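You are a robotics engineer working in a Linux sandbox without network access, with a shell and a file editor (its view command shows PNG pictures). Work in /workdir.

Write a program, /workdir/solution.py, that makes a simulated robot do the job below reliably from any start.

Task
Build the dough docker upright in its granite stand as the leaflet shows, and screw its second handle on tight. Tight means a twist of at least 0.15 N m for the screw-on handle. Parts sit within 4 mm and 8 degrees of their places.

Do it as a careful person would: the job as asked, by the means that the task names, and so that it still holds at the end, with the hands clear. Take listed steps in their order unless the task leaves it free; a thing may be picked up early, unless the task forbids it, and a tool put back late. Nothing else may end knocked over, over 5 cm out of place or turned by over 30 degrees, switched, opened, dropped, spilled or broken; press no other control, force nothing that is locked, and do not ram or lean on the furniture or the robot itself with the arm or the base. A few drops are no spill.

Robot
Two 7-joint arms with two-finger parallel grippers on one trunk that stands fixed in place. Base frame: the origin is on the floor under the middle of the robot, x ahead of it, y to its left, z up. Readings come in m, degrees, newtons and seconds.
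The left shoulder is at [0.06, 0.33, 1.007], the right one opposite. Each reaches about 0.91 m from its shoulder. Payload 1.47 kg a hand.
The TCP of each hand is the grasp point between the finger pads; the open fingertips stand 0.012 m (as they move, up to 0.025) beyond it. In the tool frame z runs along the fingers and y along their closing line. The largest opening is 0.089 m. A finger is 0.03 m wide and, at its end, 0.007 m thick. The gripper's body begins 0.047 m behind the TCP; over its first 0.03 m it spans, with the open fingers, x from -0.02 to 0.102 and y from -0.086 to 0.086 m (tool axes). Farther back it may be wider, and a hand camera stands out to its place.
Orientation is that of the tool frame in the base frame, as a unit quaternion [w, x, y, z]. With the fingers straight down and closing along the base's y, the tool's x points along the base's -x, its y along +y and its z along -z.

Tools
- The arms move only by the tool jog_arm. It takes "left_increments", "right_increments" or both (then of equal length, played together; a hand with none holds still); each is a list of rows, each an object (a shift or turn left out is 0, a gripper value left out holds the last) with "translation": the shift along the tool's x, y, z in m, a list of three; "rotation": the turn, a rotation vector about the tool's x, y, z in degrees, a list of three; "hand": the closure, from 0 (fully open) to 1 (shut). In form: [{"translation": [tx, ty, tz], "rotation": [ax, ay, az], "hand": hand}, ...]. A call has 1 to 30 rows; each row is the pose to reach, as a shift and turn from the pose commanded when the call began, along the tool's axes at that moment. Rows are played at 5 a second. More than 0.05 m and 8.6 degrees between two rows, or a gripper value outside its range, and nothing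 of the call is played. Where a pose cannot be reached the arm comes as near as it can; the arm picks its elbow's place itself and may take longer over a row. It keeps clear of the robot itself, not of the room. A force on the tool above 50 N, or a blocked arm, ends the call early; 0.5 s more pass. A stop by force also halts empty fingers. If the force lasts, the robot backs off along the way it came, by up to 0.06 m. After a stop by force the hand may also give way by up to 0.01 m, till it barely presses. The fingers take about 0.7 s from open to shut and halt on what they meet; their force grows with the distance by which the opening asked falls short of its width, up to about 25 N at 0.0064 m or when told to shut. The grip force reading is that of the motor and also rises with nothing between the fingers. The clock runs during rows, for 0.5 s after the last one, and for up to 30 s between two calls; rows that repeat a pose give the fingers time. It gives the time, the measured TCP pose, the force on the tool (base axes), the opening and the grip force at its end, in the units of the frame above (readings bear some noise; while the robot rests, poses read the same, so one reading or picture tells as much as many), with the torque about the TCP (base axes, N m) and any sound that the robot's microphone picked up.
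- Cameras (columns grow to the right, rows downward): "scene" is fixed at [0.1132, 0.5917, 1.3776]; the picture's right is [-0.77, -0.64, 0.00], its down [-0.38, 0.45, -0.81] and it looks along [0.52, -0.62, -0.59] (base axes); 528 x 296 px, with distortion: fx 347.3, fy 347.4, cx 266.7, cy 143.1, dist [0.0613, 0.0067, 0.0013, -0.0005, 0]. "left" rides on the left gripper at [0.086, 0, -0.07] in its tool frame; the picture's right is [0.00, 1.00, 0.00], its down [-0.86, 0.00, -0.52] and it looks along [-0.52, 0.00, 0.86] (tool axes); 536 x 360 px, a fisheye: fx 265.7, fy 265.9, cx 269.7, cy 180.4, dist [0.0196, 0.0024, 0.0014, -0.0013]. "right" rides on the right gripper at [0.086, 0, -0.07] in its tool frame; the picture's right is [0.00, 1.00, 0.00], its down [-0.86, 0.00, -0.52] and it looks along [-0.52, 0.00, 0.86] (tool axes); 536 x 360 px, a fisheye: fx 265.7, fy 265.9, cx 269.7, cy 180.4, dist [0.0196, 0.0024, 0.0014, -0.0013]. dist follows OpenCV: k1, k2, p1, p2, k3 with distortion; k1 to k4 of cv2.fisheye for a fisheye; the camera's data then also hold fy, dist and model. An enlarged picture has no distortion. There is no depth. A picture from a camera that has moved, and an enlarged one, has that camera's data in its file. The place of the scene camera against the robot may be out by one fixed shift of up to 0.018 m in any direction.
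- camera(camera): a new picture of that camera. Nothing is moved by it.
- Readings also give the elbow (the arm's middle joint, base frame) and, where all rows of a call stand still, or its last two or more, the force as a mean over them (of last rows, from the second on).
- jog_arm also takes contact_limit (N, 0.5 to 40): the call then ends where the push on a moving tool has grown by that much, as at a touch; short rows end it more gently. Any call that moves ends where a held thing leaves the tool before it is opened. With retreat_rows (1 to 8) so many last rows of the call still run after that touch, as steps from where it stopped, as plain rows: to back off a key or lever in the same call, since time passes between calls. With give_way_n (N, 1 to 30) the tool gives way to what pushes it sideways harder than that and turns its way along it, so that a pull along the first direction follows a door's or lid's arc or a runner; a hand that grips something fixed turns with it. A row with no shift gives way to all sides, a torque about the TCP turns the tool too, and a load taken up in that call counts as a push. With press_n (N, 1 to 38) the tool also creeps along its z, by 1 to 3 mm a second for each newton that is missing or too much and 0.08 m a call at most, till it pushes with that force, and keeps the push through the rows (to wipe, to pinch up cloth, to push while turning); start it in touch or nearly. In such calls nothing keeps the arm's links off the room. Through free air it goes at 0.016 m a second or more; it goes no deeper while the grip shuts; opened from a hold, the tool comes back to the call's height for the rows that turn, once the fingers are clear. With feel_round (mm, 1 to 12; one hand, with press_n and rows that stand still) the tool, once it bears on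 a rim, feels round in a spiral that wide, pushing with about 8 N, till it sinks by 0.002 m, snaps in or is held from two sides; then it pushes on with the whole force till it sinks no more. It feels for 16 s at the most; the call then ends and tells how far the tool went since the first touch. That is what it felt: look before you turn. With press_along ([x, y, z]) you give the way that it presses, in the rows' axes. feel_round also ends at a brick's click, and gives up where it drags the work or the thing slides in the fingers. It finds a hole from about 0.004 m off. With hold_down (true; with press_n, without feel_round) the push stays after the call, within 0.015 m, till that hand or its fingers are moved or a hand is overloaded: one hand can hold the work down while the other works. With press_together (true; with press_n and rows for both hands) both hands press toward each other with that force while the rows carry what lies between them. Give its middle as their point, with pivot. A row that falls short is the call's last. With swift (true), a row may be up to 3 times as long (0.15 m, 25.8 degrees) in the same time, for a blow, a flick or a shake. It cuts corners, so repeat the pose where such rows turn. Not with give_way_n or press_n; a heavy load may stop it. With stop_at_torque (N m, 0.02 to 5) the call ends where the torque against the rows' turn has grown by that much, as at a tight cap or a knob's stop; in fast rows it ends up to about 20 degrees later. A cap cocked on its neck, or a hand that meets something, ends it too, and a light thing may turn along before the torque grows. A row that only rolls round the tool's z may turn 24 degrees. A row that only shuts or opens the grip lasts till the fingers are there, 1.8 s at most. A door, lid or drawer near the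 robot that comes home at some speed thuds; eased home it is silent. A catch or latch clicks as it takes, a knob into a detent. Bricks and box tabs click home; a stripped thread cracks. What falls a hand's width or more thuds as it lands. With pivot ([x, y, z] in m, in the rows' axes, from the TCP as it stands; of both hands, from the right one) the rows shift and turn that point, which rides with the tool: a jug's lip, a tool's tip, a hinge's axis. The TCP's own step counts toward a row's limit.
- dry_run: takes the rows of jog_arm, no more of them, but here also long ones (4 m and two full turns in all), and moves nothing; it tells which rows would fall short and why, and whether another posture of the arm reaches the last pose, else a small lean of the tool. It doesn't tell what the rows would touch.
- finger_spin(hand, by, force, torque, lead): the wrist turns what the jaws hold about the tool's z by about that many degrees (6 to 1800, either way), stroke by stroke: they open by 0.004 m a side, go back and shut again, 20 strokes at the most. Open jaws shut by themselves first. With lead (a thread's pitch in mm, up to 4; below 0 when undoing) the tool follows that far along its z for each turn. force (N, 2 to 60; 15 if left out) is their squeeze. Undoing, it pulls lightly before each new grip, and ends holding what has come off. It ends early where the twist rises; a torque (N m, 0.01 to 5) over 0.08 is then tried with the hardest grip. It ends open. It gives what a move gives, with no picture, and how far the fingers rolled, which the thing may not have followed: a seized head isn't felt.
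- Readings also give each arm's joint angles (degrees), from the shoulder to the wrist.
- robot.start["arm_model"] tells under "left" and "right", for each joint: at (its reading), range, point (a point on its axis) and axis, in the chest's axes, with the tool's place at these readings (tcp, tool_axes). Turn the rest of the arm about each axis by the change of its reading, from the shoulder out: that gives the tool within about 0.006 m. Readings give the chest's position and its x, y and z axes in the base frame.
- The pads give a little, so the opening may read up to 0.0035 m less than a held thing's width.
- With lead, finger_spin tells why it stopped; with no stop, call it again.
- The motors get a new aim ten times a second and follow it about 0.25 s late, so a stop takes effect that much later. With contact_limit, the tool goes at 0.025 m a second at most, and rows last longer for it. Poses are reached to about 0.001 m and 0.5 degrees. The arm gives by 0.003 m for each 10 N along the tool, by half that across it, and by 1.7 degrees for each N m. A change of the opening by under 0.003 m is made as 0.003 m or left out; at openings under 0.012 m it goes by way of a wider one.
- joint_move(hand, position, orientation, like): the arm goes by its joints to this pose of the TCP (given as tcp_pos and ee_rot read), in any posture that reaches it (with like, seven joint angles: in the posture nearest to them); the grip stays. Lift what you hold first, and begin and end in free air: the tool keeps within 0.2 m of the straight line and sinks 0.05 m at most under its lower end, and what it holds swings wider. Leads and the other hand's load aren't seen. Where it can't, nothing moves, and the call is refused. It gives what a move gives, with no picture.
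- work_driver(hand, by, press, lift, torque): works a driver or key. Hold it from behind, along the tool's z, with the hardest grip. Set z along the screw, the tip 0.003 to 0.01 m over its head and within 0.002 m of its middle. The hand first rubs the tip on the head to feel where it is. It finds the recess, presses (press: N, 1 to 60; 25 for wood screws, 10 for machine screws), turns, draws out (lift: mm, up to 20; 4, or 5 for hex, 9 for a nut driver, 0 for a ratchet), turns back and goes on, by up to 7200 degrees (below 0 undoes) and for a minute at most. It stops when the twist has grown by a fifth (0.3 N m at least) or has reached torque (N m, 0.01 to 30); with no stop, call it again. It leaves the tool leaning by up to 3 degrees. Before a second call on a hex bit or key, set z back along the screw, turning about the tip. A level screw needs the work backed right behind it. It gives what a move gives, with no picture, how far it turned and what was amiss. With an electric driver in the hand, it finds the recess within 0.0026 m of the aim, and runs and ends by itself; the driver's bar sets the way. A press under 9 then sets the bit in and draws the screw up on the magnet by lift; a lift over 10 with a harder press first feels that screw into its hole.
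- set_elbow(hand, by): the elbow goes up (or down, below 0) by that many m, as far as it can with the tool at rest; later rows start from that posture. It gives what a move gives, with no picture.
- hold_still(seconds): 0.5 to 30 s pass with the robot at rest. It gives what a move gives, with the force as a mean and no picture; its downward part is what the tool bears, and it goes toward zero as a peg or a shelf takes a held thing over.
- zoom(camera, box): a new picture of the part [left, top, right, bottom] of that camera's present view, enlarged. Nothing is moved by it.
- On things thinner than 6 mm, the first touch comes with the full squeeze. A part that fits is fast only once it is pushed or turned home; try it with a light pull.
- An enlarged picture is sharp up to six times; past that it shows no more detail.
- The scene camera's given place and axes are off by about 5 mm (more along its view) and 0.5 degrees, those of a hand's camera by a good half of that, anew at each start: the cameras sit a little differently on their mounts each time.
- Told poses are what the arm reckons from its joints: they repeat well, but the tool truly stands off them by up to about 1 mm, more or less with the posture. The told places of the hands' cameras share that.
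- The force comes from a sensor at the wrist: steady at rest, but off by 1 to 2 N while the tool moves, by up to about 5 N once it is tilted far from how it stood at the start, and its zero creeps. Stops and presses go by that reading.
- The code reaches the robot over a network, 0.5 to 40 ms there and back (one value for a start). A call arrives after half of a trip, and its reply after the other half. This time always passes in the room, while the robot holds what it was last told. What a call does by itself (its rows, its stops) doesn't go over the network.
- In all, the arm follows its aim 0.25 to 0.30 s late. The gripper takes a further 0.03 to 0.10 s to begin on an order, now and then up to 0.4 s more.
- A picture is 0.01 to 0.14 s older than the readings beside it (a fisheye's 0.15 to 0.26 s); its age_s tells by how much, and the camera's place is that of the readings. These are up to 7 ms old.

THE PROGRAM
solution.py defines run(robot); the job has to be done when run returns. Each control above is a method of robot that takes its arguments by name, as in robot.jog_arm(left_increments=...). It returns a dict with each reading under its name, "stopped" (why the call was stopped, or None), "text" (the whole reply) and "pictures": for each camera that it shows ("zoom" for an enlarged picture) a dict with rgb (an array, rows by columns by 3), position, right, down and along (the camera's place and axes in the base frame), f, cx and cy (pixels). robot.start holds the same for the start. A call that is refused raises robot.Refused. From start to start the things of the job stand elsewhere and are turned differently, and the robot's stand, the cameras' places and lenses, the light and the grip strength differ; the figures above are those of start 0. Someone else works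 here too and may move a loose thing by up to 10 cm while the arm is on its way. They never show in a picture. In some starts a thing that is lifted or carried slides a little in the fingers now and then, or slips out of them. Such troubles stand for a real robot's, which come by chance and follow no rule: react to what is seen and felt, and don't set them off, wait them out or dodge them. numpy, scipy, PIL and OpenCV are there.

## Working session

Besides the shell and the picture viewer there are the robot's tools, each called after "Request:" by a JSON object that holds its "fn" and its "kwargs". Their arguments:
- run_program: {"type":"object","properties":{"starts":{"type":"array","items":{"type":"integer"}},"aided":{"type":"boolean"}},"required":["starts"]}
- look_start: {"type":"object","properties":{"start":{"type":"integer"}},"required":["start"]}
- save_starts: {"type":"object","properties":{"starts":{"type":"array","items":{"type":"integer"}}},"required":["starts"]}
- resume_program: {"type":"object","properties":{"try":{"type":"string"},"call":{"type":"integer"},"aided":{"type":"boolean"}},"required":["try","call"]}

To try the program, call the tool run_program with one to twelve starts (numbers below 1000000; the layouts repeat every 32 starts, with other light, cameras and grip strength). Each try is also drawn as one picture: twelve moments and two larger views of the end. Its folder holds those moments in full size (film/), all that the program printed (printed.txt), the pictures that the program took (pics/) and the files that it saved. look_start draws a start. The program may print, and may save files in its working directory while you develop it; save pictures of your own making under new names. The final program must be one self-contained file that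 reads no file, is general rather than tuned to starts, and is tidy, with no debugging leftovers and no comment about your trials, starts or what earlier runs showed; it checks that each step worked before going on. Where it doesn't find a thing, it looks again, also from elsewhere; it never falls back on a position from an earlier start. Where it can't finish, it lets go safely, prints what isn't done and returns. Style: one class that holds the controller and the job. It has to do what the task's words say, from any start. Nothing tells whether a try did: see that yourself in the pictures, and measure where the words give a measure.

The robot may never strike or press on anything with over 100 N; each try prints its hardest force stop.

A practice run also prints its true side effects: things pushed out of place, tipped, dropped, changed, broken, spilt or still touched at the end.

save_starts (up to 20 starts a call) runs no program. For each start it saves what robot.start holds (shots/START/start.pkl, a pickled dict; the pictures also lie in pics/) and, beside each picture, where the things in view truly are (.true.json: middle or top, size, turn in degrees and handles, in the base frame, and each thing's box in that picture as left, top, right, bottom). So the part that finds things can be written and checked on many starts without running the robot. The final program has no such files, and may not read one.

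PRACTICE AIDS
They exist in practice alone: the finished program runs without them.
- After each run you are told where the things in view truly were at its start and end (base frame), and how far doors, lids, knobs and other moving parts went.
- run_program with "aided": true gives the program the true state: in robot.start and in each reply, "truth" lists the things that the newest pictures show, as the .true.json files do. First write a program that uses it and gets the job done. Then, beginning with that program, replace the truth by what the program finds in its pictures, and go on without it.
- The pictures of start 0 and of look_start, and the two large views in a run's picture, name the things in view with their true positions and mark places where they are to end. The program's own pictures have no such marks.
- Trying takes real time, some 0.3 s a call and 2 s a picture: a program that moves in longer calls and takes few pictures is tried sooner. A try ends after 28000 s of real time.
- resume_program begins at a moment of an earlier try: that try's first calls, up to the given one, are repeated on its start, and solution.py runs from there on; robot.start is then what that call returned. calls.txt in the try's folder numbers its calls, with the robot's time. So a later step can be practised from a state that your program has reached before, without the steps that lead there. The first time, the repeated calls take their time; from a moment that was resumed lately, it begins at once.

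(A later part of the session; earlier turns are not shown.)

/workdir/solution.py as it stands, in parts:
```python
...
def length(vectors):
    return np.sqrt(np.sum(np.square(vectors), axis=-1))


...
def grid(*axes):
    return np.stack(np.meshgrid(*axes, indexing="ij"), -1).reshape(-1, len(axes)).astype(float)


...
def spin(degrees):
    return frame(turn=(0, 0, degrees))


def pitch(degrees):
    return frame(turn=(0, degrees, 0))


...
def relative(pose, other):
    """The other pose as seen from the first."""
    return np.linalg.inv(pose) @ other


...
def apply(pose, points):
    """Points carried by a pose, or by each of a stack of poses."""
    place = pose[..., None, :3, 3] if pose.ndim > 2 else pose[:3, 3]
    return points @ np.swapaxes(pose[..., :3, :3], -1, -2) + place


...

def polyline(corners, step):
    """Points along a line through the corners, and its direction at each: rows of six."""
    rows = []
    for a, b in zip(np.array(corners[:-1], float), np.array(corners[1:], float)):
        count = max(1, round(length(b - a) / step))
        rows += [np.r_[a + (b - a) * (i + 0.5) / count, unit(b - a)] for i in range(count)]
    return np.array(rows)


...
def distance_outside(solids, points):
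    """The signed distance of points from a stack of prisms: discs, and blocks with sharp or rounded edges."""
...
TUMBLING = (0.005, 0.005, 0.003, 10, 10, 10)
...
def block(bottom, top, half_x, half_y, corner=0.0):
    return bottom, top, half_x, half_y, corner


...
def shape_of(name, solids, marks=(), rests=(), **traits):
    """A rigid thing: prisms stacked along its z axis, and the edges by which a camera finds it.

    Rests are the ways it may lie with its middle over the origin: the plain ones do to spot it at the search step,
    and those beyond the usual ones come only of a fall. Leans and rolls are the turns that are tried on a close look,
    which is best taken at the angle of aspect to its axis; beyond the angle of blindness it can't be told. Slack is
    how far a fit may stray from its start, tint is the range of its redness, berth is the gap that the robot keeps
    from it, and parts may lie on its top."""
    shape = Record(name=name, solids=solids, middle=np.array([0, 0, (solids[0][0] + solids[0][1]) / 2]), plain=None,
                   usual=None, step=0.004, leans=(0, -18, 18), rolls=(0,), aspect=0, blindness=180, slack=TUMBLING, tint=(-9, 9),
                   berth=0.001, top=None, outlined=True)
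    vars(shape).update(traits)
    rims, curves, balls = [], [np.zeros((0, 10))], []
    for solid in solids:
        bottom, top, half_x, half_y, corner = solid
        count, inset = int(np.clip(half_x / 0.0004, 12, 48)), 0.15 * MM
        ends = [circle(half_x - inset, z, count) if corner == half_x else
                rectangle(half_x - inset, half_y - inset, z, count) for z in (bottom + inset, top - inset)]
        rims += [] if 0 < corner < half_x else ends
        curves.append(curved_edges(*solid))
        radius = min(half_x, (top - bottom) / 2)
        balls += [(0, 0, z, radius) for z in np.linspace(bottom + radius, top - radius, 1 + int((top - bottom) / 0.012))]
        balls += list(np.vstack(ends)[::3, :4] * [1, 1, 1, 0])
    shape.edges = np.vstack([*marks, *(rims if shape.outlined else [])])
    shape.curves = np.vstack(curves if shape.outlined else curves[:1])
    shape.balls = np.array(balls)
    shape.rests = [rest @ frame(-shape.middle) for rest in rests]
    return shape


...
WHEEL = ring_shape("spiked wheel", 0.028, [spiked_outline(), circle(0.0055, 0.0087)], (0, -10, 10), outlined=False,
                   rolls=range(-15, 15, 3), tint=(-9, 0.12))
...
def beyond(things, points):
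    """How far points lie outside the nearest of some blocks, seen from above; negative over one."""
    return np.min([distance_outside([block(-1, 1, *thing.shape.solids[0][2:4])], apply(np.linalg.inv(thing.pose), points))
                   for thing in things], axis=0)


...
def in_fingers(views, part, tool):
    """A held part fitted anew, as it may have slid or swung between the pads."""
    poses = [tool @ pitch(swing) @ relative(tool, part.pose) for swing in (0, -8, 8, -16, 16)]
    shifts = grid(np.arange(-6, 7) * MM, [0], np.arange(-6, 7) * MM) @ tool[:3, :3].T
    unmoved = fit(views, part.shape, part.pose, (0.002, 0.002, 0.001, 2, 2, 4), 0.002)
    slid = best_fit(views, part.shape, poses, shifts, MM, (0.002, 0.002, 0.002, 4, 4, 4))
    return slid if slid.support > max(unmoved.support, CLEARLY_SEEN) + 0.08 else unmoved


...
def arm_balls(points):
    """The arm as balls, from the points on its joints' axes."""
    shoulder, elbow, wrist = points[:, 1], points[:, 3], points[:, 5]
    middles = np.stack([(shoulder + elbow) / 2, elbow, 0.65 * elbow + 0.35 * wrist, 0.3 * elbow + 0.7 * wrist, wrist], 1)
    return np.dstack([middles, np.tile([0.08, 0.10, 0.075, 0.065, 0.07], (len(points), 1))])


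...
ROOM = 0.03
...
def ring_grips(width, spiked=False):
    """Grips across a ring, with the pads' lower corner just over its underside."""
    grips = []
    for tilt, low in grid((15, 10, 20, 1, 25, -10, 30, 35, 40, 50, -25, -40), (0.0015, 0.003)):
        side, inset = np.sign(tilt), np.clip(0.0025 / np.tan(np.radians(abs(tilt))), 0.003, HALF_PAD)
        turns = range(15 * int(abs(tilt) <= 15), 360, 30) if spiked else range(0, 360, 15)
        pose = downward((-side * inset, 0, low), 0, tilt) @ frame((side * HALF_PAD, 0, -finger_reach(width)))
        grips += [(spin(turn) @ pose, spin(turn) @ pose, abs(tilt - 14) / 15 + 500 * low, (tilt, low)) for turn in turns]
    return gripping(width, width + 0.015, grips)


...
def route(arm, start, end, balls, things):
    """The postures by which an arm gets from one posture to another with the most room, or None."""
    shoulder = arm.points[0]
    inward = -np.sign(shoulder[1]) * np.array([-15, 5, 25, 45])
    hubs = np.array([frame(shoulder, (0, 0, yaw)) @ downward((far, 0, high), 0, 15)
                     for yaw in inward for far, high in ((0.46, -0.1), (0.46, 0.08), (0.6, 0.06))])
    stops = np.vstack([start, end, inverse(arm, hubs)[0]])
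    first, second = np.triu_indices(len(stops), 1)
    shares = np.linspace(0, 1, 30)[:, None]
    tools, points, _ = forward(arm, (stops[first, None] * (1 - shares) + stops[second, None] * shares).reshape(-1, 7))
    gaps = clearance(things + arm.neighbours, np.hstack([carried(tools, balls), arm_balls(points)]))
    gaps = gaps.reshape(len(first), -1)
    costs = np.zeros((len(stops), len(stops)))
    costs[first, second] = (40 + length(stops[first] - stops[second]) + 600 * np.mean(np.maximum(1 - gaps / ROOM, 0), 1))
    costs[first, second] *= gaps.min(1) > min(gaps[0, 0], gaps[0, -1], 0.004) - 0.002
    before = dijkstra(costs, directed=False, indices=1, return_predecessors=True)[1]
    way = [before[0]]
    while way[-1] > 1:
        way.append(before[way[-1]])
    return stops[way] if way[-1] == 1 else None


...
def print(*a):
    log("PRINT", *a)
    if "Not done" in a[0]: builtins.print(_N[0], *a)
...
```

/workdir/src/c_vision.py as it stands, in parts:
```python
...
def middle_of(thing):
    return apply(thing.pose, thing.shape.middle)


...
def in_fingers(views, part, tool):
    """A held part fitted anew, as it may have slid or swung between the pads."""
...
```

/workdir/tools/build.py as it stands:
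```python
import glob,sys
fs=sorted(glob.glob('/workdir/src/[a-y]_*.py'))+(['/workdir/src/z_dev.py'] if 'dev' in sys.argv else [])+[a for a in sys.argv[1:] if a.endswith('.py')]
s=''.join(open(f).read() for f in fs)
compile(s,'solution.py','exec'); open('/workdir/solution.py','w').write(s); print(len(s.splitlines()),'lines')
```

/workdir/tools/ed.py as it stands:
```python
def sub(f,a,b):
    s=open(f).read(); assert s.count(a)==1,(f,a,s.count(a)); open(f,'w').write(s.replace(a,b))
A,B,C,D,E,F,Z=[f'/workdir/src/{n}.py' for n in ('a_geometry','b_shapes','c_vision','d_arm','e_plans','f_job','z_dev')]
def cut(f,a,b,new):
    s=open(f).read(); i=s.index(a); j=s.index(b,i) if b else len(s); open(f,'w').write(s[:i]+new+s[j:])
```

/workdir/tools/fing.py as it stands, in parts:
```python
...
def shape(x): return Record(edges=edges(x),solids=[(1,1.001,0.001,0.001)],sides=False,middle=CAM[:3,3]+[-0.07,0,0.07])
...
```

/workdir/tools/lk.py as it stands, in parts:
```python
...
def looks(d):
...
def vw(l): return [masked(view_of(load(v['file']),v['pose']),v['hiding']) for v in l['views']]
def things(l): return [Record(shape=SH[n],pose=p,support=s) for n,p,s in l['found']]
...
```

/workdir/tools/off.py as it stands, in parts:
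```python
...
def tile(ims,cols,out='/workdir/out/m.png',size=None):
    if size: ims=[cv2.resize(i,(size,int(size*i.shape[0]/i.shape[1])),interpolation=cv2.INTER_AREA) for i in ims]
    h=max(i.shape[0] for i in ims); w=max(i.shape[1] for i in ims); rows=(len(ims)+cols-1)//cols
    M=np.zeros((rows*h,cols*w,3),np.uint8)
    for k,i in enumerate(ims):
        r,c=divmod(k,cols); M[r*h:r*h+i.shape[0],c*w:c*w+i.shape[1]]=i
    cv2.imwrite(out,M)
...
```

```bash
cd /workdir/tools && cat > /tmp/e1.py <<'EOF'
from ed import *
sub(C,'''    """A held part fitted anew, as it may have slid or swung between the pads."""
    poses = [tool @ pitch(swing) @ relative(tool, part.pose) for swing in (0, -8, 8, -16, 16)]
''','''    """A held part fitted anew, as it may have slid, swung or rolled between the pads."""
    rolls = (0, -7, 7, 15) if part.shape is WHEEL else (0,)
    poses = [tool @ pitch(swing) @ relative(tool, part.pose) @ spin(roll) for swing, roll in grid((0, -8, 8, -16, 16), rolls)]
''')
sub(C,'''    poses = [tool @ pitch(swing) @ relative(tool, part.pose) @ spin(roll) for swing, roll in grid((0, -8, 8, -16, 16), rolls)]
''','''    poses = [tool @ pitch(swing) @ relative(tool, part.pose) @ spin(roll)
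             for swing, roll in grid((0, -8, 8, -16, 16), rolls)]
''')
sub(B,'''    shape = Record(name=name, solids=solids, middle=np.array([0, 0, (solids[0][0] + solids[0][1]) / 2]), plain=None,
                   usual=None, step=0.004, leans=(0, -18, 18), rolls=(0,), aspect=0, blindness=180, slack=TUMBLING, tint=(-9, 9),
                   berth=0.001, top=None, outlined=True)
''','''    shape = Record(name=name, solids=solids, middle=np.array([0, 0, (solids[0][0] + solids[0][1]) / 2]), plain=None,
                   usual=None, step=0.004, leans=(0, -18, 18), rolls=(0,), aspect=0, blindness=180, slack=TUMBLING,
                   tint=(-9, 9), berth=0.001, top=None, outlined=True)
''')
sub(B,'''        balls += [(0, 0, z, radius) for z in np.linspace(bottom + radius, top - radius, 1 + int((top - bottom) / 0.012))]
''','''        heights = np.linspace(bottom + radius, top - radius, 1 + int((top - bottom) / 0.012))
        balls += [(0, 0, z, radius) for z in heights]
''')
sub(B,'''    return np.min([distance_outside([block(-1, 1, *thing.shape.solids[0][2:4])], apply(np.linalg.inv(thing.pose), points))
                   for thing in things], axis=0)
''','''    return np.min([distance_outside([block(-1, 1, *thing.shape.solids[0][2:4])],
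                                    apply(np.linalg.inv(thing.pose), points)) for thing in things], axis=0)
''')
sub(D,'''    middles = np.stack([(shoulder + elbow) / 2, elbow, 0.65 * elbow + 0.35 * wrist, 0.3 * elbow + 0.7 * wrist, wrist], 1)
    return np.dstack([middles, np.tile([0.08, 0.10, 0.075, 0.065, 0.07], (len(points), 1))])
''','''    middles = [(shoulder + elbow) / 2, elbow, 0.65 * elbow + 0.35 * wrist, 0.3 * elbow + 0.7 * wrist, wrist]
    return np.dstack([np.stack(middles, 1), np.tile([0.08, 0.10, 0.075, 0.065, 0.07], (len(points), 1))])
''')
sub(E,'''        grips += [(spin(turn) @ pose, spin(turn) @ pose, abs(tilt - 14) / 15 + 500 * low, (tilt, low)) for turn in turns]
''','''        cost = abs(tilt - 14) / 15 + 500 * low
        grips += [(spin(turn) @ pose, spin(turn) @ pose, cost, (tilt, low)) for turn in turns]
''')
sub(E,'''    costs[first, second] = (40 + length(stops[first] - stops[second]) + 600 * np.mean(np.maximum(1 - gaps / ROOM, 0), 1))
''','''    costs[first, second] = 40 + length(stops[first] - stops[second]) + 600 * np.maximum(1 - gaps / ROOM, 0).mean(1)
''')
sub(A,'''def polyline(corners, step):''','''def polyline(corners, step):''')
EOF
python /tmp/e1.py 2>&1 || (cd /workdir/tools && PYTHONPATH=. python /tmp/e1.py); cd /workdir && python tools/build.py && awk 'length>120 {print FILENAME": "FNR": "length}' solution.py
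cat > tools/unused.py <<'EOF'
import ast,collections,re
s=open('/workdir/solution.py').read(); t=ast.parse(s)
uses=collections.Counter(n.id for n in ast.walk(t) if isinstance(n,ast.Name) and isinstance(n.ctx,ast.Load))
attrs=collections.Counter(n.attr for n in ast.walk(t) if isinstance(n,ast.Attribute) and isinstance(n.ctx,ast.Load))
for n in t.body:
    names=[n.name] if isinstance(n,(ast.FunctionDef,ast.ClassDef)) else [x.id for x in getattr(n,'targets',[]) if isinstance(x,ast.Name)] + [a.asname or a.name for a in getattr(n,'names',[])]
    for k in names:
        if uses[k]==0: print('unused',k)
    if isinstance(n,ast.ClassDef):
        for m in n.body:
            if isinstance(m,ast.FunctionDef) and attrs[m.name]==0: print('unused method',m.name)
for f in ast.walk(t):
    if isinstance(f,ast.FunctionDef):
        st={n.id for n in ast.walk(f) if isinstance(n,ast.Name) and isinstance(n.ctx,ast.Store)}|{a.arg for a in f.args.args}
        ld={n.id for n in ast.walk(f) if isinstance(n,ast.Name) and isinstance(n.ctx,ast.Load)}
        if st-ld-{'_'}: print(f.name,st-ld)
kw={k.arg for n in ast.walk(t) if isinstance(n,ast.Call) and getattr(n.func,'id','')=='Record' for k in n.keywords}
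print('record fields unread',[k for k in kw if k and attrs[k]==0])
print('self attrs unread',{n.attr for n in ast.walk(t) if isinstance(n,ast.Attribute) and isinstance(n.ctx,ast.Store) and attrs[n.attr]==0})
EOF
python tools/unused.py; cat tools/lk.py
```

```text
Traceback (most recent call last):
  File "/tmp/e1.py", line 1, in <module>
    from ed import *
ModuleNotFoundError: No module named 'ed'
1493 lines
unused method __init__
record fields unread []
self attrs unread set()
from off import *
SH={s.name:s for s in (WHEEL,SPACER,COLLAR,HANDLE,AXLE,STAND,HOLDER,BOARD,LEAFLET,WALL,FINGERS)}
def rundir(n,s=None): return sorted(glob.glob(f'/workdir/runs/{int(n):03d}_start{s if s is not None else "*"}'))[0]
def looks(d):
    L=pickle.load(open(d+'/looks.pkl','rb'))
    nums=[int(l.split()[0]) for l in open(d+'/log.txt') if len(l.split())>1 and l.split()[1] in('zoom','camera') and 'REFUSED' not in l]
    fs=[f for f in sorted(glob.glob(d+'/pics/*.png'),key=lambda f:int(f.split('/')[-1].split('_')[0])) if not f.split('/')[-1].startswith('000_')]
    m=dict(zip(nums[::-1],fs[::-1])) if len(fs)>=len(nums) else dict(zip(nums,fs))
    for l in L:
        for v in l['views']: v['file']=m.get(v['number'])
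        l['n']=l['views'][-1]['number']
    return L
def vw(l): return [masked(view_of(load(v['file']),v['pose']),v['hiding']) for v in l['views']]
def things(l): return [Record(shape=SH[n],pose=p,support=s) for n,p,s in l['found']]
if __name__=='__main__':
    d=rundir(*sys.argv[1].split('.')); L=looks(d); want=[int(a) for a in sys.argv[2:] if a.isdigit()]; names=[a for a in sys.argv[2:] if not a.isdigit()]
    ims=[]
    for n in sorted({l['n'] for l in L}):
        ls=[l for l in L if l['n']==n]
        if want and n not in want: continue
        if names and not any(a in l['kind']+l['found'][0][0] for l in ls for a in names if l['kind']!='scene_in' or a=='scene'): continue
        if any(l['kind']=='settled' for l in ls): ls=[l for l in ls if l['kind']=='settled']
        for v in vw(ls[0]):
            im=draw(v,[t for l in ls for t in things(l)],gamma=0.8); cv2.putText(im,f"{n} "+' '.join('%.2f'%t.support for l in ls for t in things(l)[:2]),(5,25),0,0.8,(0,255,255),2); ims.append(im)
    k=len(ims); tile(ims,min(k,3) if k<=6 else 4 if k<=12 else 5,size=None if k<=6 else 400 if k<=12 else 320)
```

```bash
cd /workdir/tools && cat off.py | head -30; cat > t24.py <<'EOF'
from lk import *
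import time
n=0; big=0
for d in sorted(glob.glob('/workdir/runs/021_start*'))[:8]:
    for l in looks(d):
        if l['kind']!='in_fingers' or l['found'][0][0]!='spiked wheel': continue
        if l['views'][0]['file'] is None: continue
        name,pose=l['args'][0]; tool=l['args'][1]
        t0=time.process_time()
        r=in_fingers(vw(l),Record(shape=WHEEL,pose=pose),tool)
        old=things(l)[0]; dd=length(middle_of(r)-middle_of(old))*1000; n+=1
        if dd>0.3 or abs(r.support-old.support)>0.03: print(d[-2:],l['n'],'old %.2f new %.2f shift %.1f'%(old.support,r.support,dd),'cpu %.1f'%(time.process_time()-t0))
print(n)
EOF
timeout 550 python t24.py
```

```text
import os; os.environ['OMP_NUM_THREADS']='1'; os.environ['OPENBLAS_NUM_THREADS']='1'
import sys,pickle,json,glob,time
for _f in sorted(glob.glob('/workdir/src/[a-y]_*.py')): exec(compile(open(_f).read(),_f,'exec'),globals())
cv2.setNumThreads(1)
np.set_printoptions(suppress=True,linewidth=200)
def draw(view,things,sc=1,gamma=1):
    im=cv2.resize(np.clip(255*(view.rgb/255)**gamma*(0.6+0.4*view.clear[...,None]),0,255).astype(np.uint8)[...,::-1],None,fx=sc,fy=sc,interpolation=cv2.INTER_CUBIC).copy()
    for t in things:
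        for u in drawn_edges(view,t.shape,t.pose)[1]:
            if np.abs(u).max()<2000: cv2.circle(im,tuple(int(round(16*((a+0.5)*sc-0.5))) for a in u),14,(0,255,0),-1,shift=4)
    return im
def tile(ims,cols,out='/workdir/out/m.png',size=None):
    if size: ims=[cv2.resize(i,(size,int(size*i.shape[0]/i.shape[1])),interpolation=cv2.INTER_AREA) for i in ims]
    h=max(i.shape[0] for i in ims); w=max(i.shape[1] for i in ims); rows=(len(ims)+cols-1)//cols
    M=np.zeros((rows*h,cols*w,3),np.uint8)
    for k,i in enumerate(ims):
        r,c=divmod(k,cols); M[r*h:r*h+i.shape[0],c*w:c*w+i.shape[1]]=i
    cv2.imwrite(out,M)
def truth(s):
    seen={}
    for f in glob.glob(f'/workdir/shots/{s%32}/pics/*.true.json'):
        for t in json.load(open(f))['things']: seen[(t['name'],tuple(t['centre']))]=t
    return list(seen.values())
def load(png):
    j=json.load(open(png.replace('.png','.json'))); j['rgb']=cv2.imread(png)[...,::-1].copy(); return j
34 481 old 0.38 new 0.67 shift 1.7 cpu 0.2
52
```

```bash
cd /workdir && python tools/build.py dev
```

```text
1565 lines
```

Request:
{"fn": "run_program", "kwargs": {"starts": [40,43,44,47,64,65,66,67,73,74,77,78], "aided": true}}

```text
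start 40: the program ran to its end; ended at 1047 s after 583 calls; force stops 0; side effects: none; picture: runs/022_start40/film.png
truly, at the start (base frame, m): granite stand middle [0.644, 0.013, 0.761], turned 106.0 degrees; docker axle middle [0.776, -0.213, 0.853], turned 67.0 degrees; spiked wheel middle [0.471, 0.21, 0.75], turned -67.0 degrees; red spacer middle [0.595, -0.412, 0.752], turned 144.0 degrees; spiked wheel middle [0.508, 0.33, 0.752], turned -4.0 degrees; red spacer middle [0.618, -0.312, 0.752], turned 67.0 degrees; spiked wheel middle [0.604, 0.411, 0.752], turned -120.0 degrees; red spacer middle [0.505, -0.437, 0.752], turned 163.0 degrees; spiked wheel middle [0.617, 0.229, 0.752], turned -168.0 degrees; red spacer middle [0.695, -0.406, 0.752], turned 74.0 degrees; spiked wheel middle [0.64, 0.315, 0.752], turned -90.0 degrees; red spacer middle [0.528, -0.37, 0.752], turned -140.0 degrees; spiked wheel middle [0.702, 0.417, 0.752], turned 11.0 degrees; red spacer middle [0.472, -0.255, 0.75], turned -146.0 degrees; spiked wheel middle [0.742, 0.316, 0.752], turned 81.0 degrees; steel collar middle [0.559, -0.266, 0.752], turned -99.0 degrees
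truly, at the end (base frame, m): granite stand middle [0.644, 0.013, 0.761], turned 106.0 degrees; docker axle middle [0.644, 0.013, 0.853], turned 103.0 degrees; spiked wheel middle [0.644, 0.014, 0.934], turned -165.0 degrees; red spacer middle [0.645, 0.013, 0.854], turned 108.0 degrees; spiked wheel middle [0.644, 0.013, 0.899], turned 36.0 degrees; red spacer middle [0.644, 0.013, 0.872], turned 24.0 degrees; spiked wheel middle [0.644, 0.014, 0.916], turned 135.0 degrees; red spacer middle [0.645, 0.014, 0.925], turned -81.0 degrees; spiked wheel middle [0.644, 0.013, 0.827], turned -102.0 degrees; red spacer middle [0.644, 0.014, 0.89], turned 82.0 degrees; spiked wheel middle [0.644, 0.014, 0.845], turned -40.0 degrees; red spacer middle [0.644, 0.014, 0.907], turned -178.0 degrees; spiked wheel middle [0.644, 0.013, 0.881], turned -71.0 degrees; spiked wheel middle [0.644, 0.013, 0.863], turned 24.0 degrees; steel collar middle [0.644, 0.014, 0.943], turned -155.0 degrees; screw-on handle middle [0.644, 0.013, 0.985], turned 60.0 degrees

start 43: the program ran to its end; ended at 1399 s after 746 calls; force stops 0; side effects: none; picture: runs/022_start43/film.png
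truly, at the start (base frame, m): granite stand middle [0.725, 0.032, 0.761], turned 93.0 degrees; docker axle middle [0.751, -0.313, 0.853], turned 77.0 degrees; spiked wheel middle [0.493, 0.242, 0.752], turned 89.0 degrees; red spacer middle [0.487, -0.447, 0.752], turned 48.0 degrees; spiked wheel middle [0.527, 0.331, 0.752], turned -90.0 degrees; red spacer middle [0.65, -0.239, 0.752], turned -108.0 degrees; spiked wheel middle [0.552, 0.417, 0.752], turned 57.0 degrees; red spacer middle [0.486, -0.217, 0.752], turned 80.0 degrees; spiked wheel middle [0.651, 0.193, 0.75], turned 153.0 degrees; red spacer middle [0.686, -0.18, 0.751], turned 5.0 degrees; spiked wheel middle [0.682, 0.329, 0.752], turned -91.0 degrees; red spacer middle [0.516, -0.361, 0.752], turned 111.0 degrees; spiked wheel middle [0.639, 0.444, 0.752], turned 93.0 degrees; red spacer middle [0.595, -0.233, 0.752], turned -169.0 degrees; spiked wheel middle [0.766, 0.389, 0.752], turned -24.0 degrees; steel collar middle [0.678, -0.303, 0.752], turned -17.0 degrees
truly, at the end (base frame, m): granite stand middle [0.725, 0.032, 0.761], turned 93.0 degrees; docker axle middle [0.725, 0.032, 0.853], turned 90.0 degrees; spiked wheel middle [0.726, 0.032, 0.845], turned -5.0 degrees; red spacer middle [0.725, 0.032, 0.925], turned -173.0 degrees; spiked wheel middle [0.725, 0.032, 0.916], turned 180.0 degrees; red spacer middle [0.726, 0.032, 0.89], turned -151.0 degrees; spiked wheel middle [0.726, 0.032, 0.881], turned 120.0 degrees; spiked wheel middle [0.726, 0.032, 0.934], turned -152.0 degrees; red spacer middle [0.725, 0.031, 0.854], turned -34.0 degrees; spiked wheel middle [0.725, 0.032, 0.827], turned -176.0 degrees; red spacer middle [0.726, 0.032, 0.872], turned -147.0 degrees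; spiked wheel middle [0.725, 0.032, 0.863], turned -2.0 degrees; red spacer middle [0.726, 0.032, 0.907], turned -75.0 degrees; spiked wheel middle [0.725, 0.032, 0.899], turned -91.0 degrees; steel collar middle [0.726, 0.032, 0.943], turned -51.0 degrees; screw-on handle middle [0.725, 0.032, 0.985], turned -165.0 degrees

start 44: the program ran to its end; ended at 979 s after 542 calls; force stops 0; side effects: none; picture: runs/022_start44/film.png
truly, at the start (base frame, m): granite stand middle [0.552, -0.065, 0.761], turned 167.0 degrees; docker axle middle [0.797, -0.358, 0.845], turned -112.0 degrees; spiked wheel middle [0.5, 0.14, 0.752], turned -104.0 degrees; red spacer middle [0.501, -0.477, 0.752], turned -169.0 degrees; spiked wheel middle [0.428, 0.279, 0.752], turned 7.0 degrees; red spacer middle [0.482, -0.332, 0.752], turned 9.0 degrees; spiked wheel middle [0.445, 0.366, 0.752], turned -99.0 degrees; red spacer middle [0.552, -0.467, 0.752], turned 101.0 degrees; spiked wheel middle [0.59, 0.153, 0.752], turned -142.0 degrees; red spacer middle [0.571, -0.303, 0.752], turned 159.0 degrees; spiked wheel middle [0.59, 0.265, 0.752], turned -90.0 degrees; red spacer middle [0.543, -0.229, 0.75], turned -112.0 degrees; spiked wheel middle [0.59, 0.353, 0.752], turned -90.0 degrees; red spacer middle [0.428, -0.249, 0.752], turned -101.0 degrees; spiked wheel middle [0.702, 0.364, 0.752], turned 156.0 degrees; steel collar middle [0.598, -0.41, 0.752], turned -55.0 degrees
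truly, at the end (base frame, m): granite stand middle [0.552, -0.065, 0.761], turned 166.0 degrees; docker axle middle [0.552, -0.065, 0.853], turned -107.0 degrees; spiked wheel middle [0.552, -0.065, 0.881], turned 167.0 degrees; red spacer middle [0.553, -0.065, 0.907], turned -40.0 degrees; spiked wheel middle [0.552, -0.065, 0.934], turned -94.0 degrees; red spacer middle [0.552, -0.066, 0.854], turned 148.0 degrees; spiked wheel middle [0.553, -0.065, 0.916], turned -47.0 degrees; red spacer middle [0.553, -0.065, 0.925], turned 68.0 degrees; spiked wheel middle [0.552, -0.065, 0.863], turned 137.0 degrees; red spacer middle [0.552, -0.065, 0.89], turned -100.0 degrees; spiked wheel middle [0.552, -0.065, 0.827], turned 169.0 degrees; red spacer middle [0.552, -0.065, 0.836], turned -179.0 degrees; spiked wheel middle [0.552, -0.065, 0.899], turned -46.0 degrees; spiked wheel middle [0.553, -0.065, 0.845], turned 74.0 degrees; steel collar middle [0.552, -0.065, 0.943], turned -96.0 degrees; screw-on handle middle [0.552, -0.065, 0.985], turned 133.0 degrees

start 47: the program ran to its end; ended at 1344 s after 744 calls; force stops 0; side effects: none; picture: runs/022_start47/film.png
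truly, at the start (base frame, m): granite stand middle [0.729, 0.024, 0.761], turned -1.0 degrees; docker axle middle [0.82, -0.31, 0.845], turned -102.0 degrees; spiked wheel middle [0.527, 0.203, 0.752], turned 90.0 degrees; red spacer middle [0.582, -0.326, 0.752], turned -76.0 degrees; spiked wheel middle [0.49, 0.309, 0.752], turned -14.0 degrees; red spacer middle [0.473, -0.255, 0.75], turned -107.0 degrees; spiked wheel middle [0.567, 0.397, 0.752], turned -86.0 degrees; red spacer middle [0.529, -0.428, 0.752], turned -73.0 degrees; spiked wheel middle [0.644, 0.177, 0.75], turned -119.0 degrees; red spacer middle [0.486, -0.202, 0.752], turned -1.0 degrees; spiked wheel middle [0.703, 0.309, 0.752], turned -5.0 degrees; red spacer middle [0.694, -0.264, 0.752], turned 151.0 degrees; spiked wheel middle [0.688, 0.42, 0.752], turned -21.0 degrees; red spacer middle [0.691, -0.349, 0.752], turned 119.0 degrees; spiked wheel middle [0.727, 0.197, 0.752], turned 9.0 degrees; steel collar middle [0.627, -0.394, 0.752], turned -120.0 degrees
truly, at the end (base frame, m): granite stand middle [0.729, 0.024, 0.761], turned -1.0 degrees; docker axle middle [0.729, 0.024, 0.853], turned -94.0 degrees; spiked wheel middle [0.729, 0.024, 0.863], turned 174.0 degrees; red spacer middle [0.729, 0.024, 0.89], turned 17.0 degrees; spiked wheel middle [0.729, 0.024, 0.899], turned 53.0 degrees; spiked wheel middle [0.729, 0.024, 0.916], turned -37.0 degrees; red spacer middle [0.729, 0.024, 0.925], turned -105.0 degrees; spiked wheel middle [0.729, 0.024, 0.934], turned -41.0 degrees; red spacer middle [0.729, 0.024, 0.854], turned 45.0 degrees; spiked wheel middle [0.728, 0.024, 0.827], turned 29.0 degrees; red spacer middle [0.729, 0.024, 0.872], turned -114.0 degrees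; spiked wheel middle [0.729, 0.024, 0.881], turned -101.0 degrees; red spacer middle [0.729, 0.024, 0.907], turned -172.0 degrees; spiked wheel middle [0.728, 0.024, 0.845], turned -34.0 degrees; steel collar middle [0.729, 0.024, 0.943], turned -167.0 degrees; screw-on handle middle [0.729, 0.024, 0.985], turned 162.0 degrees

start 64: the program ran to its end; ended at 992 s after 541 calls; force stops 0; side effects: none; picture: runs/022_start64/film.png
truly, at the start (base frame, m): granite stand middle [0.675, -0.051, 0.761], turned -86.0 degrees; docker axle middle [0.751, -0.55, 0.853], turned -85.0 degrees; spiked wheel middle [0.483, 0.24, 0.752], turned -150.0 degrees; red spacer middle [0.532, -0.293, 0.752], turned -134.0 degrees; spiked wheel middle [0.566, 0.241, 0.752], turned -178.0 degrees; red spacer middle [0.63, -0.279, 0.749], turned 176.0 degrees; spiked wheel middle [0.535, 0.326, 0.752], turned -92.0 degrees; red spacer middle [0.651, -0.335, 0.752], turned 122.0 degrees; spiked wheel middle [0.632, 0.114, 0.752], turned -18.0 degrees; red spacer middle [0.639, -0.495, 0.752], turned -32.0 degrees; spiked wheel middle [0.694, 0.228, 0.752], turned 126.0 degrees; red spacer middle [0.483, -0.55, 0.75], turned -75.0 degrees; spiked wheel middle [0.649, 0.323, 0.752], turned -95.0 degrees; red spacer middle [0.489, -0.445, 0.752], turned -21.0 degrees; spiked wheel middle [0.778, 0.225, 0.752], turned 170.0 degrees; steel collar middle [0.645, -0.403, 0.752], turned 79.0 degrees
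truly, at the end (base frame, m): granite stand middle [0.675, -0.051, 0.761], turned -86.0 degrees; docker axle middle [0.675, -0.051, 0.853], turned 0.0 degrees; spiked wheel middle [0.674, -0.051, 0.934], turned 90.0 degrees; red spacer middle [0.675, -0.052, 0.89], turned -40.0 degrees; spiked wheel middle [0.674, -0.052, 0.827], turned 60.0 degrees; red spacer middle [0.674, -0.051, 0.836], turned 132.0 degrees; spiked wheel middle [0.674, -0.051, 0.899], turned -60.0 degrees; red spacer middle [0.674, -0.051, 0.854], turned 83.0 degrees; spiked wheel middle [0.674, -0.051, 0.916], turned 30.0 degrees; red spacer middle [0.675, -0.052, 0.925], turned -60.0 degrees; spiked wheel middle [0.674, -0.051, 0.845], turned 38.0 degrees; red spacer middle [0.674, -0.051, 0.872], turned -13.0 degrees; spiked wheel middle [0.675, -0.052, 0.863], turned 152.0 degrees; red spacer middle [0.674, -0.052, 0.907], turned -74.0 degrees; spiked wheel middle [0.674, -0.051, 0.881], turned 123.0 degrees; steel collar middle [0.674, -0.051, 0.943], turned 158.0 degrees

start 65: the program ran to its end; ended at 1103 s after 599 calls; force stops 0; side effects: none; picture: runs/022_start65/film.png
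truly, at the start (base frame, m): granite stand middle [0.642, 0.01, 0.761], turned 27.0 degrees; docker axle middle [0.725, -0.256, 0.853], turned 148.0 degrees; spiked wheel middle [0.455, 0.217, 0.752], turned 129.0 degrees; red spacer middle [0.605, -0.303, 0.752], turned -101.0 degrees; spiked wheel middle [0.49, 0.315, 0.752], turned -90.0 degrees; red spacer middle [0.449, -0.309, 0.752], turned 28.0 degrees; spiked wheel middle [0.424, 0.406, 0.751], turned -20.0 degrees; red spacer middle [0.506, -0.4, 0.752], turned -63.0 degrees; spiked wheel middle [0.55, 0.207, 0.752], turned -57.0 degrees; red spacer middle [0.591, -0.451, 0.75], turned 97.0 degrees; spiked wheel middle [0.566, 0.309, 0.752], turned 167.0 degrees; red spacer middle [0.634, -0.205, 0.752], turned -120.0 degrees; spiked wheel middle [0.524, 0.434, 0.752], turned 49.0 degrees; red spacer middle [0.595, -0.4, 0.752], turned 44.0 degrees; spiked wheel middle [0.67, 0.377, 0.752], turned -32.0 degrees; steel collar middle [0.433, -0.395, 0.752], turned -134.0 degrees
truly, at the end (base frame, m): granite stand middle [0.642, 0.01, 0.761], turned 27.0 degrees; docker axle middle [0.642, 0.01, 0.853], turned 114.0 degrees; spiked wheel middle [0.642, 0.009, 0.899], turned -158.0 degrees; spiked wheel middle [0.642, 0.009, 0.881], turned 166.0 degrees; red spacer middle [0.642, 0.009, 0.872], turned 51.0 degrees; spiked wheel middle [0.642, 0.009, 0.934], turned -10.0 degrees; red spacer middle [0.642, 0.009, 0.89], turned 50.0 degrees; spiked wheel middle [0.642, 0.01, 0.845], turned 26.0 degrees; red spacer middle [0.642, 0.009, 0.925], turned 161.0 degrees; spiked wheel middle [0.642, 0.01, 0.863], turned -128.0 degrees; red spacer middle [0.642, 0.01, 0.907], turned 169.0 degrees; spiked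 wheel middle [0.641, 0.009, 0.916], turned -69.0 degrees; spiked wheel middle [0.642, 0.009, 0.827], turned -130.0 degrees; steel collar middle [0.642, 0.009, 0.943], turned -179.0 degrees; screw-on handle middle [0.642, 0.01, 0.985], turned 172.0 degrees; parts board middle [0.59, 0.315, 0.744], turned -90.0 degrees

start 66: the program ran to its end; ended at 964 s after 540 calls; force stops 0; side effects: none; picture: runs/022_start66/film.png
truly, at the start (base frame, m): granite stand middle [0.596, -0.088, 0.761], turned 72.0 degrees; docker axle middle [0.776, -0.398, 0.845], turned -115.0 degrees; spiked wheel middle [0.44, 0.187, 0.752], turned -57.0 degrees; red spacer middle [0.544, -0.368, 0.752], turned -178.0 degrees; spiked wheel middle [0.444, 0.294, 0.752], turned -30.0 degrees; red spacer middle [0.637, -0.352, 0.752], turned -36.0 degrees; spiked wheel middle [0.451, 0.394, 0.752], turned 138.0 degrees; red spacer middle [0.423, -0.466, 0.75], turned -82.0 degrees; spiked wheel middle [0.545, 0.185, 0.752], turned -179.0 degrees; red spacer middle [0.471, -0.383, 0.752], turned 171.0 degrees; spiked wheel middle [0.546, 0.267, 0.752], turned 21.0 degrees; red spacer middle [0.552, -0.247, 0.752], turned -51.0 degrees; spiked wheel middle [0.556, 0.401, 0.752], turned 11.0 degrees; red spacer middle [0.522, -0.466, 0.752], turned 45.0 degrees; spiked wheel middle [0.719, 0.222, 0.752], turned -130.0 degrees; steel collar middle [0.47, -0.239, 0.752], turned 4.0 degrees
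truly, at the end (base frame, m): granite stand middle [0.596, -0.088, 0.761], turned 72.0 degrees; docker axle middle [0.596, -0.088, 0.853], turned -111.0 degrees; spiked wheel middle [0.596, -0.087, 0.899], turned 9.0 degrees; red spacer middle [0.597, -0.088, 0.854], turned -88.0 degrees; spiked wheel middle [0.596, -0.087, 0.916], turned -50.0 degrees; red spacer middle [0.596, -0.088, 0.836], turned -76.0 degrees; spiked wheel middle [0.596, -0.087, 0.934], turned 10.0 degrees; red spacer middle [0.596, -0.088, 0.925], turned -90.0 degrees; spiked wheel middle [0.596, -0.087, 0.827], turned -112.0 degrees; red spacer middle [0.596, -0.087, 0.89], turned 115.0 degrees; spiked wheel middle [0.596, -0.088, 0.845], turned 69.0 degrees; red spacer middle [0.596, -0.088, 0.872], turned 66.0 degrees; spiked wheel middle [0.596, -0.088, 0.881], turned -110.0 degrees; red spacer middle [0.597, -0.087, 0.907], turned 6.0 degrees; spiked wheel middle [0.596, -0.088, 0.863], turned 163.0 degrees; steel collar middle [0.596, -0.087, 0.943], turned 56.0 degrees

start 67: the program ran to its end; ended at 1063 s after 595 calls; force stops 0; side effects: none; picture: runs/022_start67/film.png
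truly, at the start (base frame, m): granite stand middle [0.705, -0.113, 0.761], turned -120.0 degrees; docker axle middle [0.893, -0.352, 0.845], turned 176.0 degrees; spiked wheel middle [0.525, 0.153, 0.751], turned -76.0 degrees; red spacer middle [0.552, -0.465, 0.752], turned 117.0 degrees; spiked wheel middle [0.621, 0.307, 0.752], turned -131.0 degrees; red spacer middle [0.538, -0.403, 0.752], turned 33.0 degrees; spiked wheel middle [0.525, 0.333, 0.751], turned -50.0 degrees; red spacer middle [0.678, -0.541, 0.752], turned -117.0 degrees; spiked wheel middle [0.702, 0.097, 0.752], turned -79.0 degrees; red spacer middle [0.689, -0.279, 0.75], turned -70.0 degrees; spiked wheel middle [0.733, 0.198, 0.752], turned 13.0 degrees; red spacer middle [0.641, -0.371, 0.752], turned 83.0 degrees; spiked wheel middle [0.747, 0.312, 0.752], turned 3.0 degrees; red spacer middle [0.634, -0.468, 0.752], turned -169.0 degrees; spiked wheel middle [0.828, 0.17, 0.752], turned -165.0 degrees; steel collar middle [0.545, -0.55, 0.751], turned -173.0 degrees
truly, at the end (base frame, m): granite stand middle [0.705, -0.113, 0.761], turned -120.0 degrees; docker axle middle [0.705, -0.113, 0.853], turned -123.0 degrees; spiked wheel middle [0.704, -0.113, 0.916], turned 148.0 degrees; red spacer middle [0.705, -0.113, 0.907], turned 70.0 degrees; spiked wheel middle [0.705, -0.113, 0.845], turned -90.0 degrees; spiked wheel middle [0.705, -0.113, 0.934], turned -62.0 degrees; red spacer middle [0.705, -0.113, 0.925], turned 163.0 degrees; spiked wheel middle [0.705, -0.114, 0.827], turned -89.0 degrees; spiked wheel middle [0.705, -0.114, 0.863], turned -63.0 degrees; spiked wheel middle [0.705, -0.114, 0.881], turned 32.0 degrees; red spacer middle [0.705, -0.113, 0.89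], turned 151.0 degrees; spiked wheel middle [0.704, -0.113, 0.899], turned 148.0 degrees; steel collar middle [0.705, -0.114, 0.943], turned -110.0 degrees; screw-on handle middle [0.705, -0.113, 0.985], turned -137.0 degrees; parts board middle [0.69, -0.415, 0.759], turned -90.0 degrees

start 73: the program ran to its end; ended at 994 s after 550 calls; force stops 0; side effects: none; picture: runs/022_start73/film.png
truly, at the start (base frame, m): granite stand middle [0.688, 0.095, 0.761], turned 144.0 degrees; docker axle middle [0.801, -0.009, 0.758], turned -85.0 degrees; spiked wheel middle [0.596, 0.249, 0.752], turned -180.0 degrees; red spacer middle [0.584, -0.215, 0.752], turned 56.0 degrees; spiked wheel middle [0.528, 0.354, 0.752], turned 92.0 degrees; red spacer middle [0.736, -0.313, 0.752], turned -27.0 degrees; spiked wheel middle [0.55, 0.462, 0.752], turned 129.0 degrees; red spacer middle [0.586, -0.292, 0.752], turned 160.0 degrees; spiked wheel middle [0.708, 0.275, 0.752], turned -97.0 degrees; red spacer middle [0.523, -0.207, 0.75], turned 57.0 degrees; spiked wheel middle [0.673, 0.351, 0.752], turned -93.0 degrees; red spacer middle [0.649, -0.323, 0.752], turned -113.0 degrees; spiked wheel middle [0.706, 0.47, 0.752], turned 177.0 degrees; red spacer middle [0.727, -0.255, 0.752], turned 43.0 degrees; spiked wheel middle [0.786, 0.445, 0.752], turned -141.0 degrees; steel collar middle [0.688, -0.4, 0.751], turned -100.0 degrees
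truly, at the end (base frame, m): granite stand middle [0.688, 0.095, 0.761], turned 144.0 degrees; docker axle middle [0.688, 0.095, 0.853], turned -129.0 degrees; spiked wheel middle [0.689, 0.095, 0.863], turned 73.0 degrees; red spacer middle [0.689, 0.095, 0.89], turned 77.0 degrees; spiked wheel middle [0.688, 0.095, 0.899], turned 139.0 degrees; red spacer middle [0.688, 0.095, 0.872], turned 13.0 degrees; spiked wheel middle [0.688, 0.095, 0.934], turned 173.0 degrees; red spacer middle [0.689, 0.095, 0.907], turned 124.0 degrees; spiked wheel middle [0.688, 0.095, 0.845], turned -71.0 degrees; red spacer middle [0.689, 0.095, 0.836], turned 165.0 degrees; spiked wheel middle [0.689, 0.095, 0.827], turned 173.0 degrees; red spacer middle [0.689, 0.095, 0.854], turned -21.0 degrees; spiked wheel middle [0.688, 0.095, 0.881], turned 77.0 degrees; red spacer middle [0.688, 0.095, 0.925], turned 123.0 degrees; spiked wheel middle [0.688, 0.095, 0.916], turned -160.0 degrees; steel collar middle [0.688, 0.095, 0.943], turned -18.0 degrees

start 74: the program ran to its end; ended at 946 s after 525 calls; force stops 0; side effects: none; picture: runs/022_start74/film.png
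truly, at the start (base frame, m): granite stand middle [0.607, -0.047, 0.761], turned 30.0 degrees; docker axle middle [0.687, -0.521, 0.82], turned 90.0 degrees; spiked wheel middle [0.485, 0.244, 0.752], turned -91.0 degrees; red spacer middle [0.587, -0.453, 0.75], turned 160.0 degrees; spiked wheel middle [0.432, 0.332, 0.752], turned 60.0 degrees; red spacer middle [0.552, -0.182, 0.751], turned 132.0 degrees; spiked wheel middle [0.556, 0.417, 0.752], turned 125.0 degrees; red spacer middle [0.437, -0.399, 0.752], turned 119.0 degrees; spiked wheel middle [0.609, 0.24, 0.752], turned -149.0 degrees; red spacer middle [0.509, -0.403, 0.752], turned -173.0 degrees; spiked wheel middle [0.6, 0.327, 0.752], turned -110.0 degrees; red spacer middle [0.636, -0.245, 0.752], turned -12.0 degrees; spiked wheel middle [0.651, 0.417, 0.752], turned -82.0 degrees; red spacer middle [0.624, -0.349, 0.752], turned -132.0 degrees; spiked wheel middle [0.698, 0.329, 0.752], turned 64.0 degrees; steel collar middle [0.433, -0.335, 0.752], turned -169.0 degrees
truly, at the end (base frame, m): granite stand middle [0.607, -0.047, 0.761], turned 30.0 degrees; docker axle middle [0.607, -0.047, 0.853], turned 116.0 degrees; spiked wheel middle [0.606, -0.048, 0.881], turned 145.0 degrees; red spacer middle [0.606, -0.047, 0.907], turned -142.0 degrees; spiked wheel middle [0.607, -0.047, 0.934], turned -4.0 degrees; red spacer middle [0.607, -0.047, 0.925], turned 53.0 degrees; spiked wheel middle [0.607, -0.047, 0.916], turned 144.0 degrees; red spacer middle [0.607, -0.047, 0.89], turned 65.0 degrees; spiked wheel middle [0.606, -0.047, 0.827], turned -126.0 degrees; red spacer middle [0.607, -0.048, 0.854], turned 140.0 degrees; spiked wheel middle [0.607, -0.047, 0.899], turned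 115.0 degrees; red spacer middle [0.607, -0.048, 0.872], turned 69.0 degrees; spiked wheel middle [0.607, -0.048, 0.863], turned 144.0 degrees; red spacer middle [0.607, -0.048, 0.836], turned -176.0 degrees; spiked wheel middle [0.607, -0.048, 0.845], turned -35.0 degrees; steel collar middle [0.607, -0.047, 0.943], turned -55.0 degrees

start 77: the program ran to its end; ended at 996 s after 548 calls; force stops 0; side effects: none; picture: runs/022_start77/film.png
truly, at the start (base frame, m): granite stand middle [0.641, -0.038, 0.761], turned 93.0 degrees; docker axle middle [0.799, -0.307, 0.845], turned 119.0 degrees; spiked wheel middle [0.424, 0.19, 0.751], turned -90.0 degrees; red spacer middle [0.643, -0.35, 0.752], turned 75.0 degrees; spiked wheel middle [0.428, 0.333, 0.752], turned 1.0 degrees; red spacer middle [0.422, -0.179, 0.744], turned 127.0 degrees; spiked wheel middle [0.439, 0.416, 0.752], turned 1.0 degrees; red spacer middle [0.558, -0.204, 0.751], turned -168.0 degrees; spiked wheel middle [0.544, 0.2, 0.752], turned -52.0 degrees; red spacer middle [0.615, -0.198, 0.75], turned 66.0 degrees; spiked wheel middle [0.561, 0.358, 0.752], turned 179.0 degrees; red spacer middle [0.476, -0.246, 0.752], turned 18.0 degrees; spiked wheel middle [0.622, 0.443, 0.752], turned 83.0 degrees; red spacer middle [0.622, -0.301, 0.752], turned 177.0 degrees; spiked wheel middle [0.715, 0.372, 0.752], turned 34.0 degrees; steel collar middle [0.453, -0.418, 0.752], turned -98.0 degrees
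truly, at the end (base frame, m): granite stand middle [0.641, -0.038, 0.761], turned 92.0 degrees; docker axle middle [0.641, -0.038, 0.853], turned 179.0 degrees; spiked wheel middle [0.641, -0.038, 0.934], turned 119.0 degrees; red spacer middle [0.641, -0.038, 0.907], turned 178.0 degrees; spiked wheel middle [0.641, -0.038, 0.916], turned -1.0 degrees; red spacer middle [0.641, -0.038, 0.89], turned -139.0 degrees; spiked wheel middle [0.641, -0.038, 0.899], turned 29.0 degrees; red spacer middle [0.641, -0.038, 0.872], turned 137.0 degrees; spiked wheel middle [0.641, -0.039, 0.845], turned 4.0 degrees; red spacer middle [0.641, -0.038, 0.836], turned 51.0 degrees; spiked wheel middle [0.641, -0.038, 0.863], turned -151.0 degrees; red spacer middle [0.641, -0.038, 0.854], turned 33.0 degrees; spiked wheel middle [0.642, -0.038, 0.881], turned 89.0 degrees; red spacer middle [0.641, -0.038, 0.925], turned 142.0 degrees; spiked wheel middle [0.641, -0.038, 0.827], turned 37.0 degrees; steel collar middle [0.641, -0.039, 0.943], turned -146.0 degrees

start 78: the program ran to its end; ended at 1038 s after 546 calls; force stops 0; side effects: none; picture: runs/022_start78/film.png
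truly, at the start (base frame, m): granite stand middle [0.644, -0.179, 0.761], turned -125.0 degrees; docker axle middle [0.793, -0.575, 0.853], turned 81.0 degrees; spiked wheel middle [0.53, 0.057, 0.752], turned -88.0 degrees; red spacer middle [0.545, -0.325, 0.749], turned 40.0 degrees; spiked wheel middle [0.544, 0.146, 0.752], turned -142.0 degrees; red spacer middle [0.539, -0.403, 0.752], turned -154.0 degrees; spiked wheel middle [0.48, 0.249, 0.752], turned 68.0 degrees; red spacer middle [0.643, -0.452, 0.752], turned -128.0 degrees; spiked wheel middle [0.631, 0.043, 0.752], turned -31.0 degrees; red spacer middle [0.478, -0.543, 0.752], turned -25.0 degrees; spiked wheel middle [0.681, 0.139, 0.752], turned 137.0 degrees; red spacer middle [0.68, -0.598, 0.751], turned -7.0 degrees; spiked wheel middle [0.65, 0.236, 0.752], turned -154.0 degrees; red spacer middle [0.574, -0.475, 0.752], turned -66.0 degrees; spiked wheel middle [0.781, 0.17, 0.752], turned 142.0 degrees; steel collar middle [0.562, -0.593, 0.752], turned 137.0 degrees
truly, at the end (base frame, m): granite stand middle [0.644, -0.179, 0.761], turned -125.0 degrees; docker axle middle [0.644, -0.179, 0.853], turned 145.0 degrees; spiked wheel middle [0.645, -0.179, 0.863], turned 175.0 degrees; spiked wheel middle [0.644, -0.179, 0.881], turned -125.0 degrees; spiked wheel middle [0.644, -0.179, 0.917], turned 17.0 degrees; spiked wheel middle [0.645, -0.179, 0.845], turned -92.0 degrees; spiked wheel middle [0.645, -0.178, 0.827], turned 81.0 degrees; red spacer middle [0.644, -0.179, 0.926], turned 41.0 degrees; spiked wheel middle [0.609, -0.205, 0.786], turned 24.0 degrees; red spacer middle [0.644, -0.179, 0.908], turned -123.0 degrees; spiked wheel middle [0.644, -0.179, 0.899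], turned 171.0 degrees; steel collar middle [0.562, -0.593, 0.752], turned 137.0 degrees; screw-on handle middle [0.783, -0.405, 0.762], turned -130.0 degrees; parts board middle [0.64, -0.465, 0.759], turned -90.0 degrees
535 Not done (gave up on the spiked wheel). Still to go on: spiked wheel, steel collar, screw-on handle.
535 Not done: the screw-on handle isn't screwed down tight.
```

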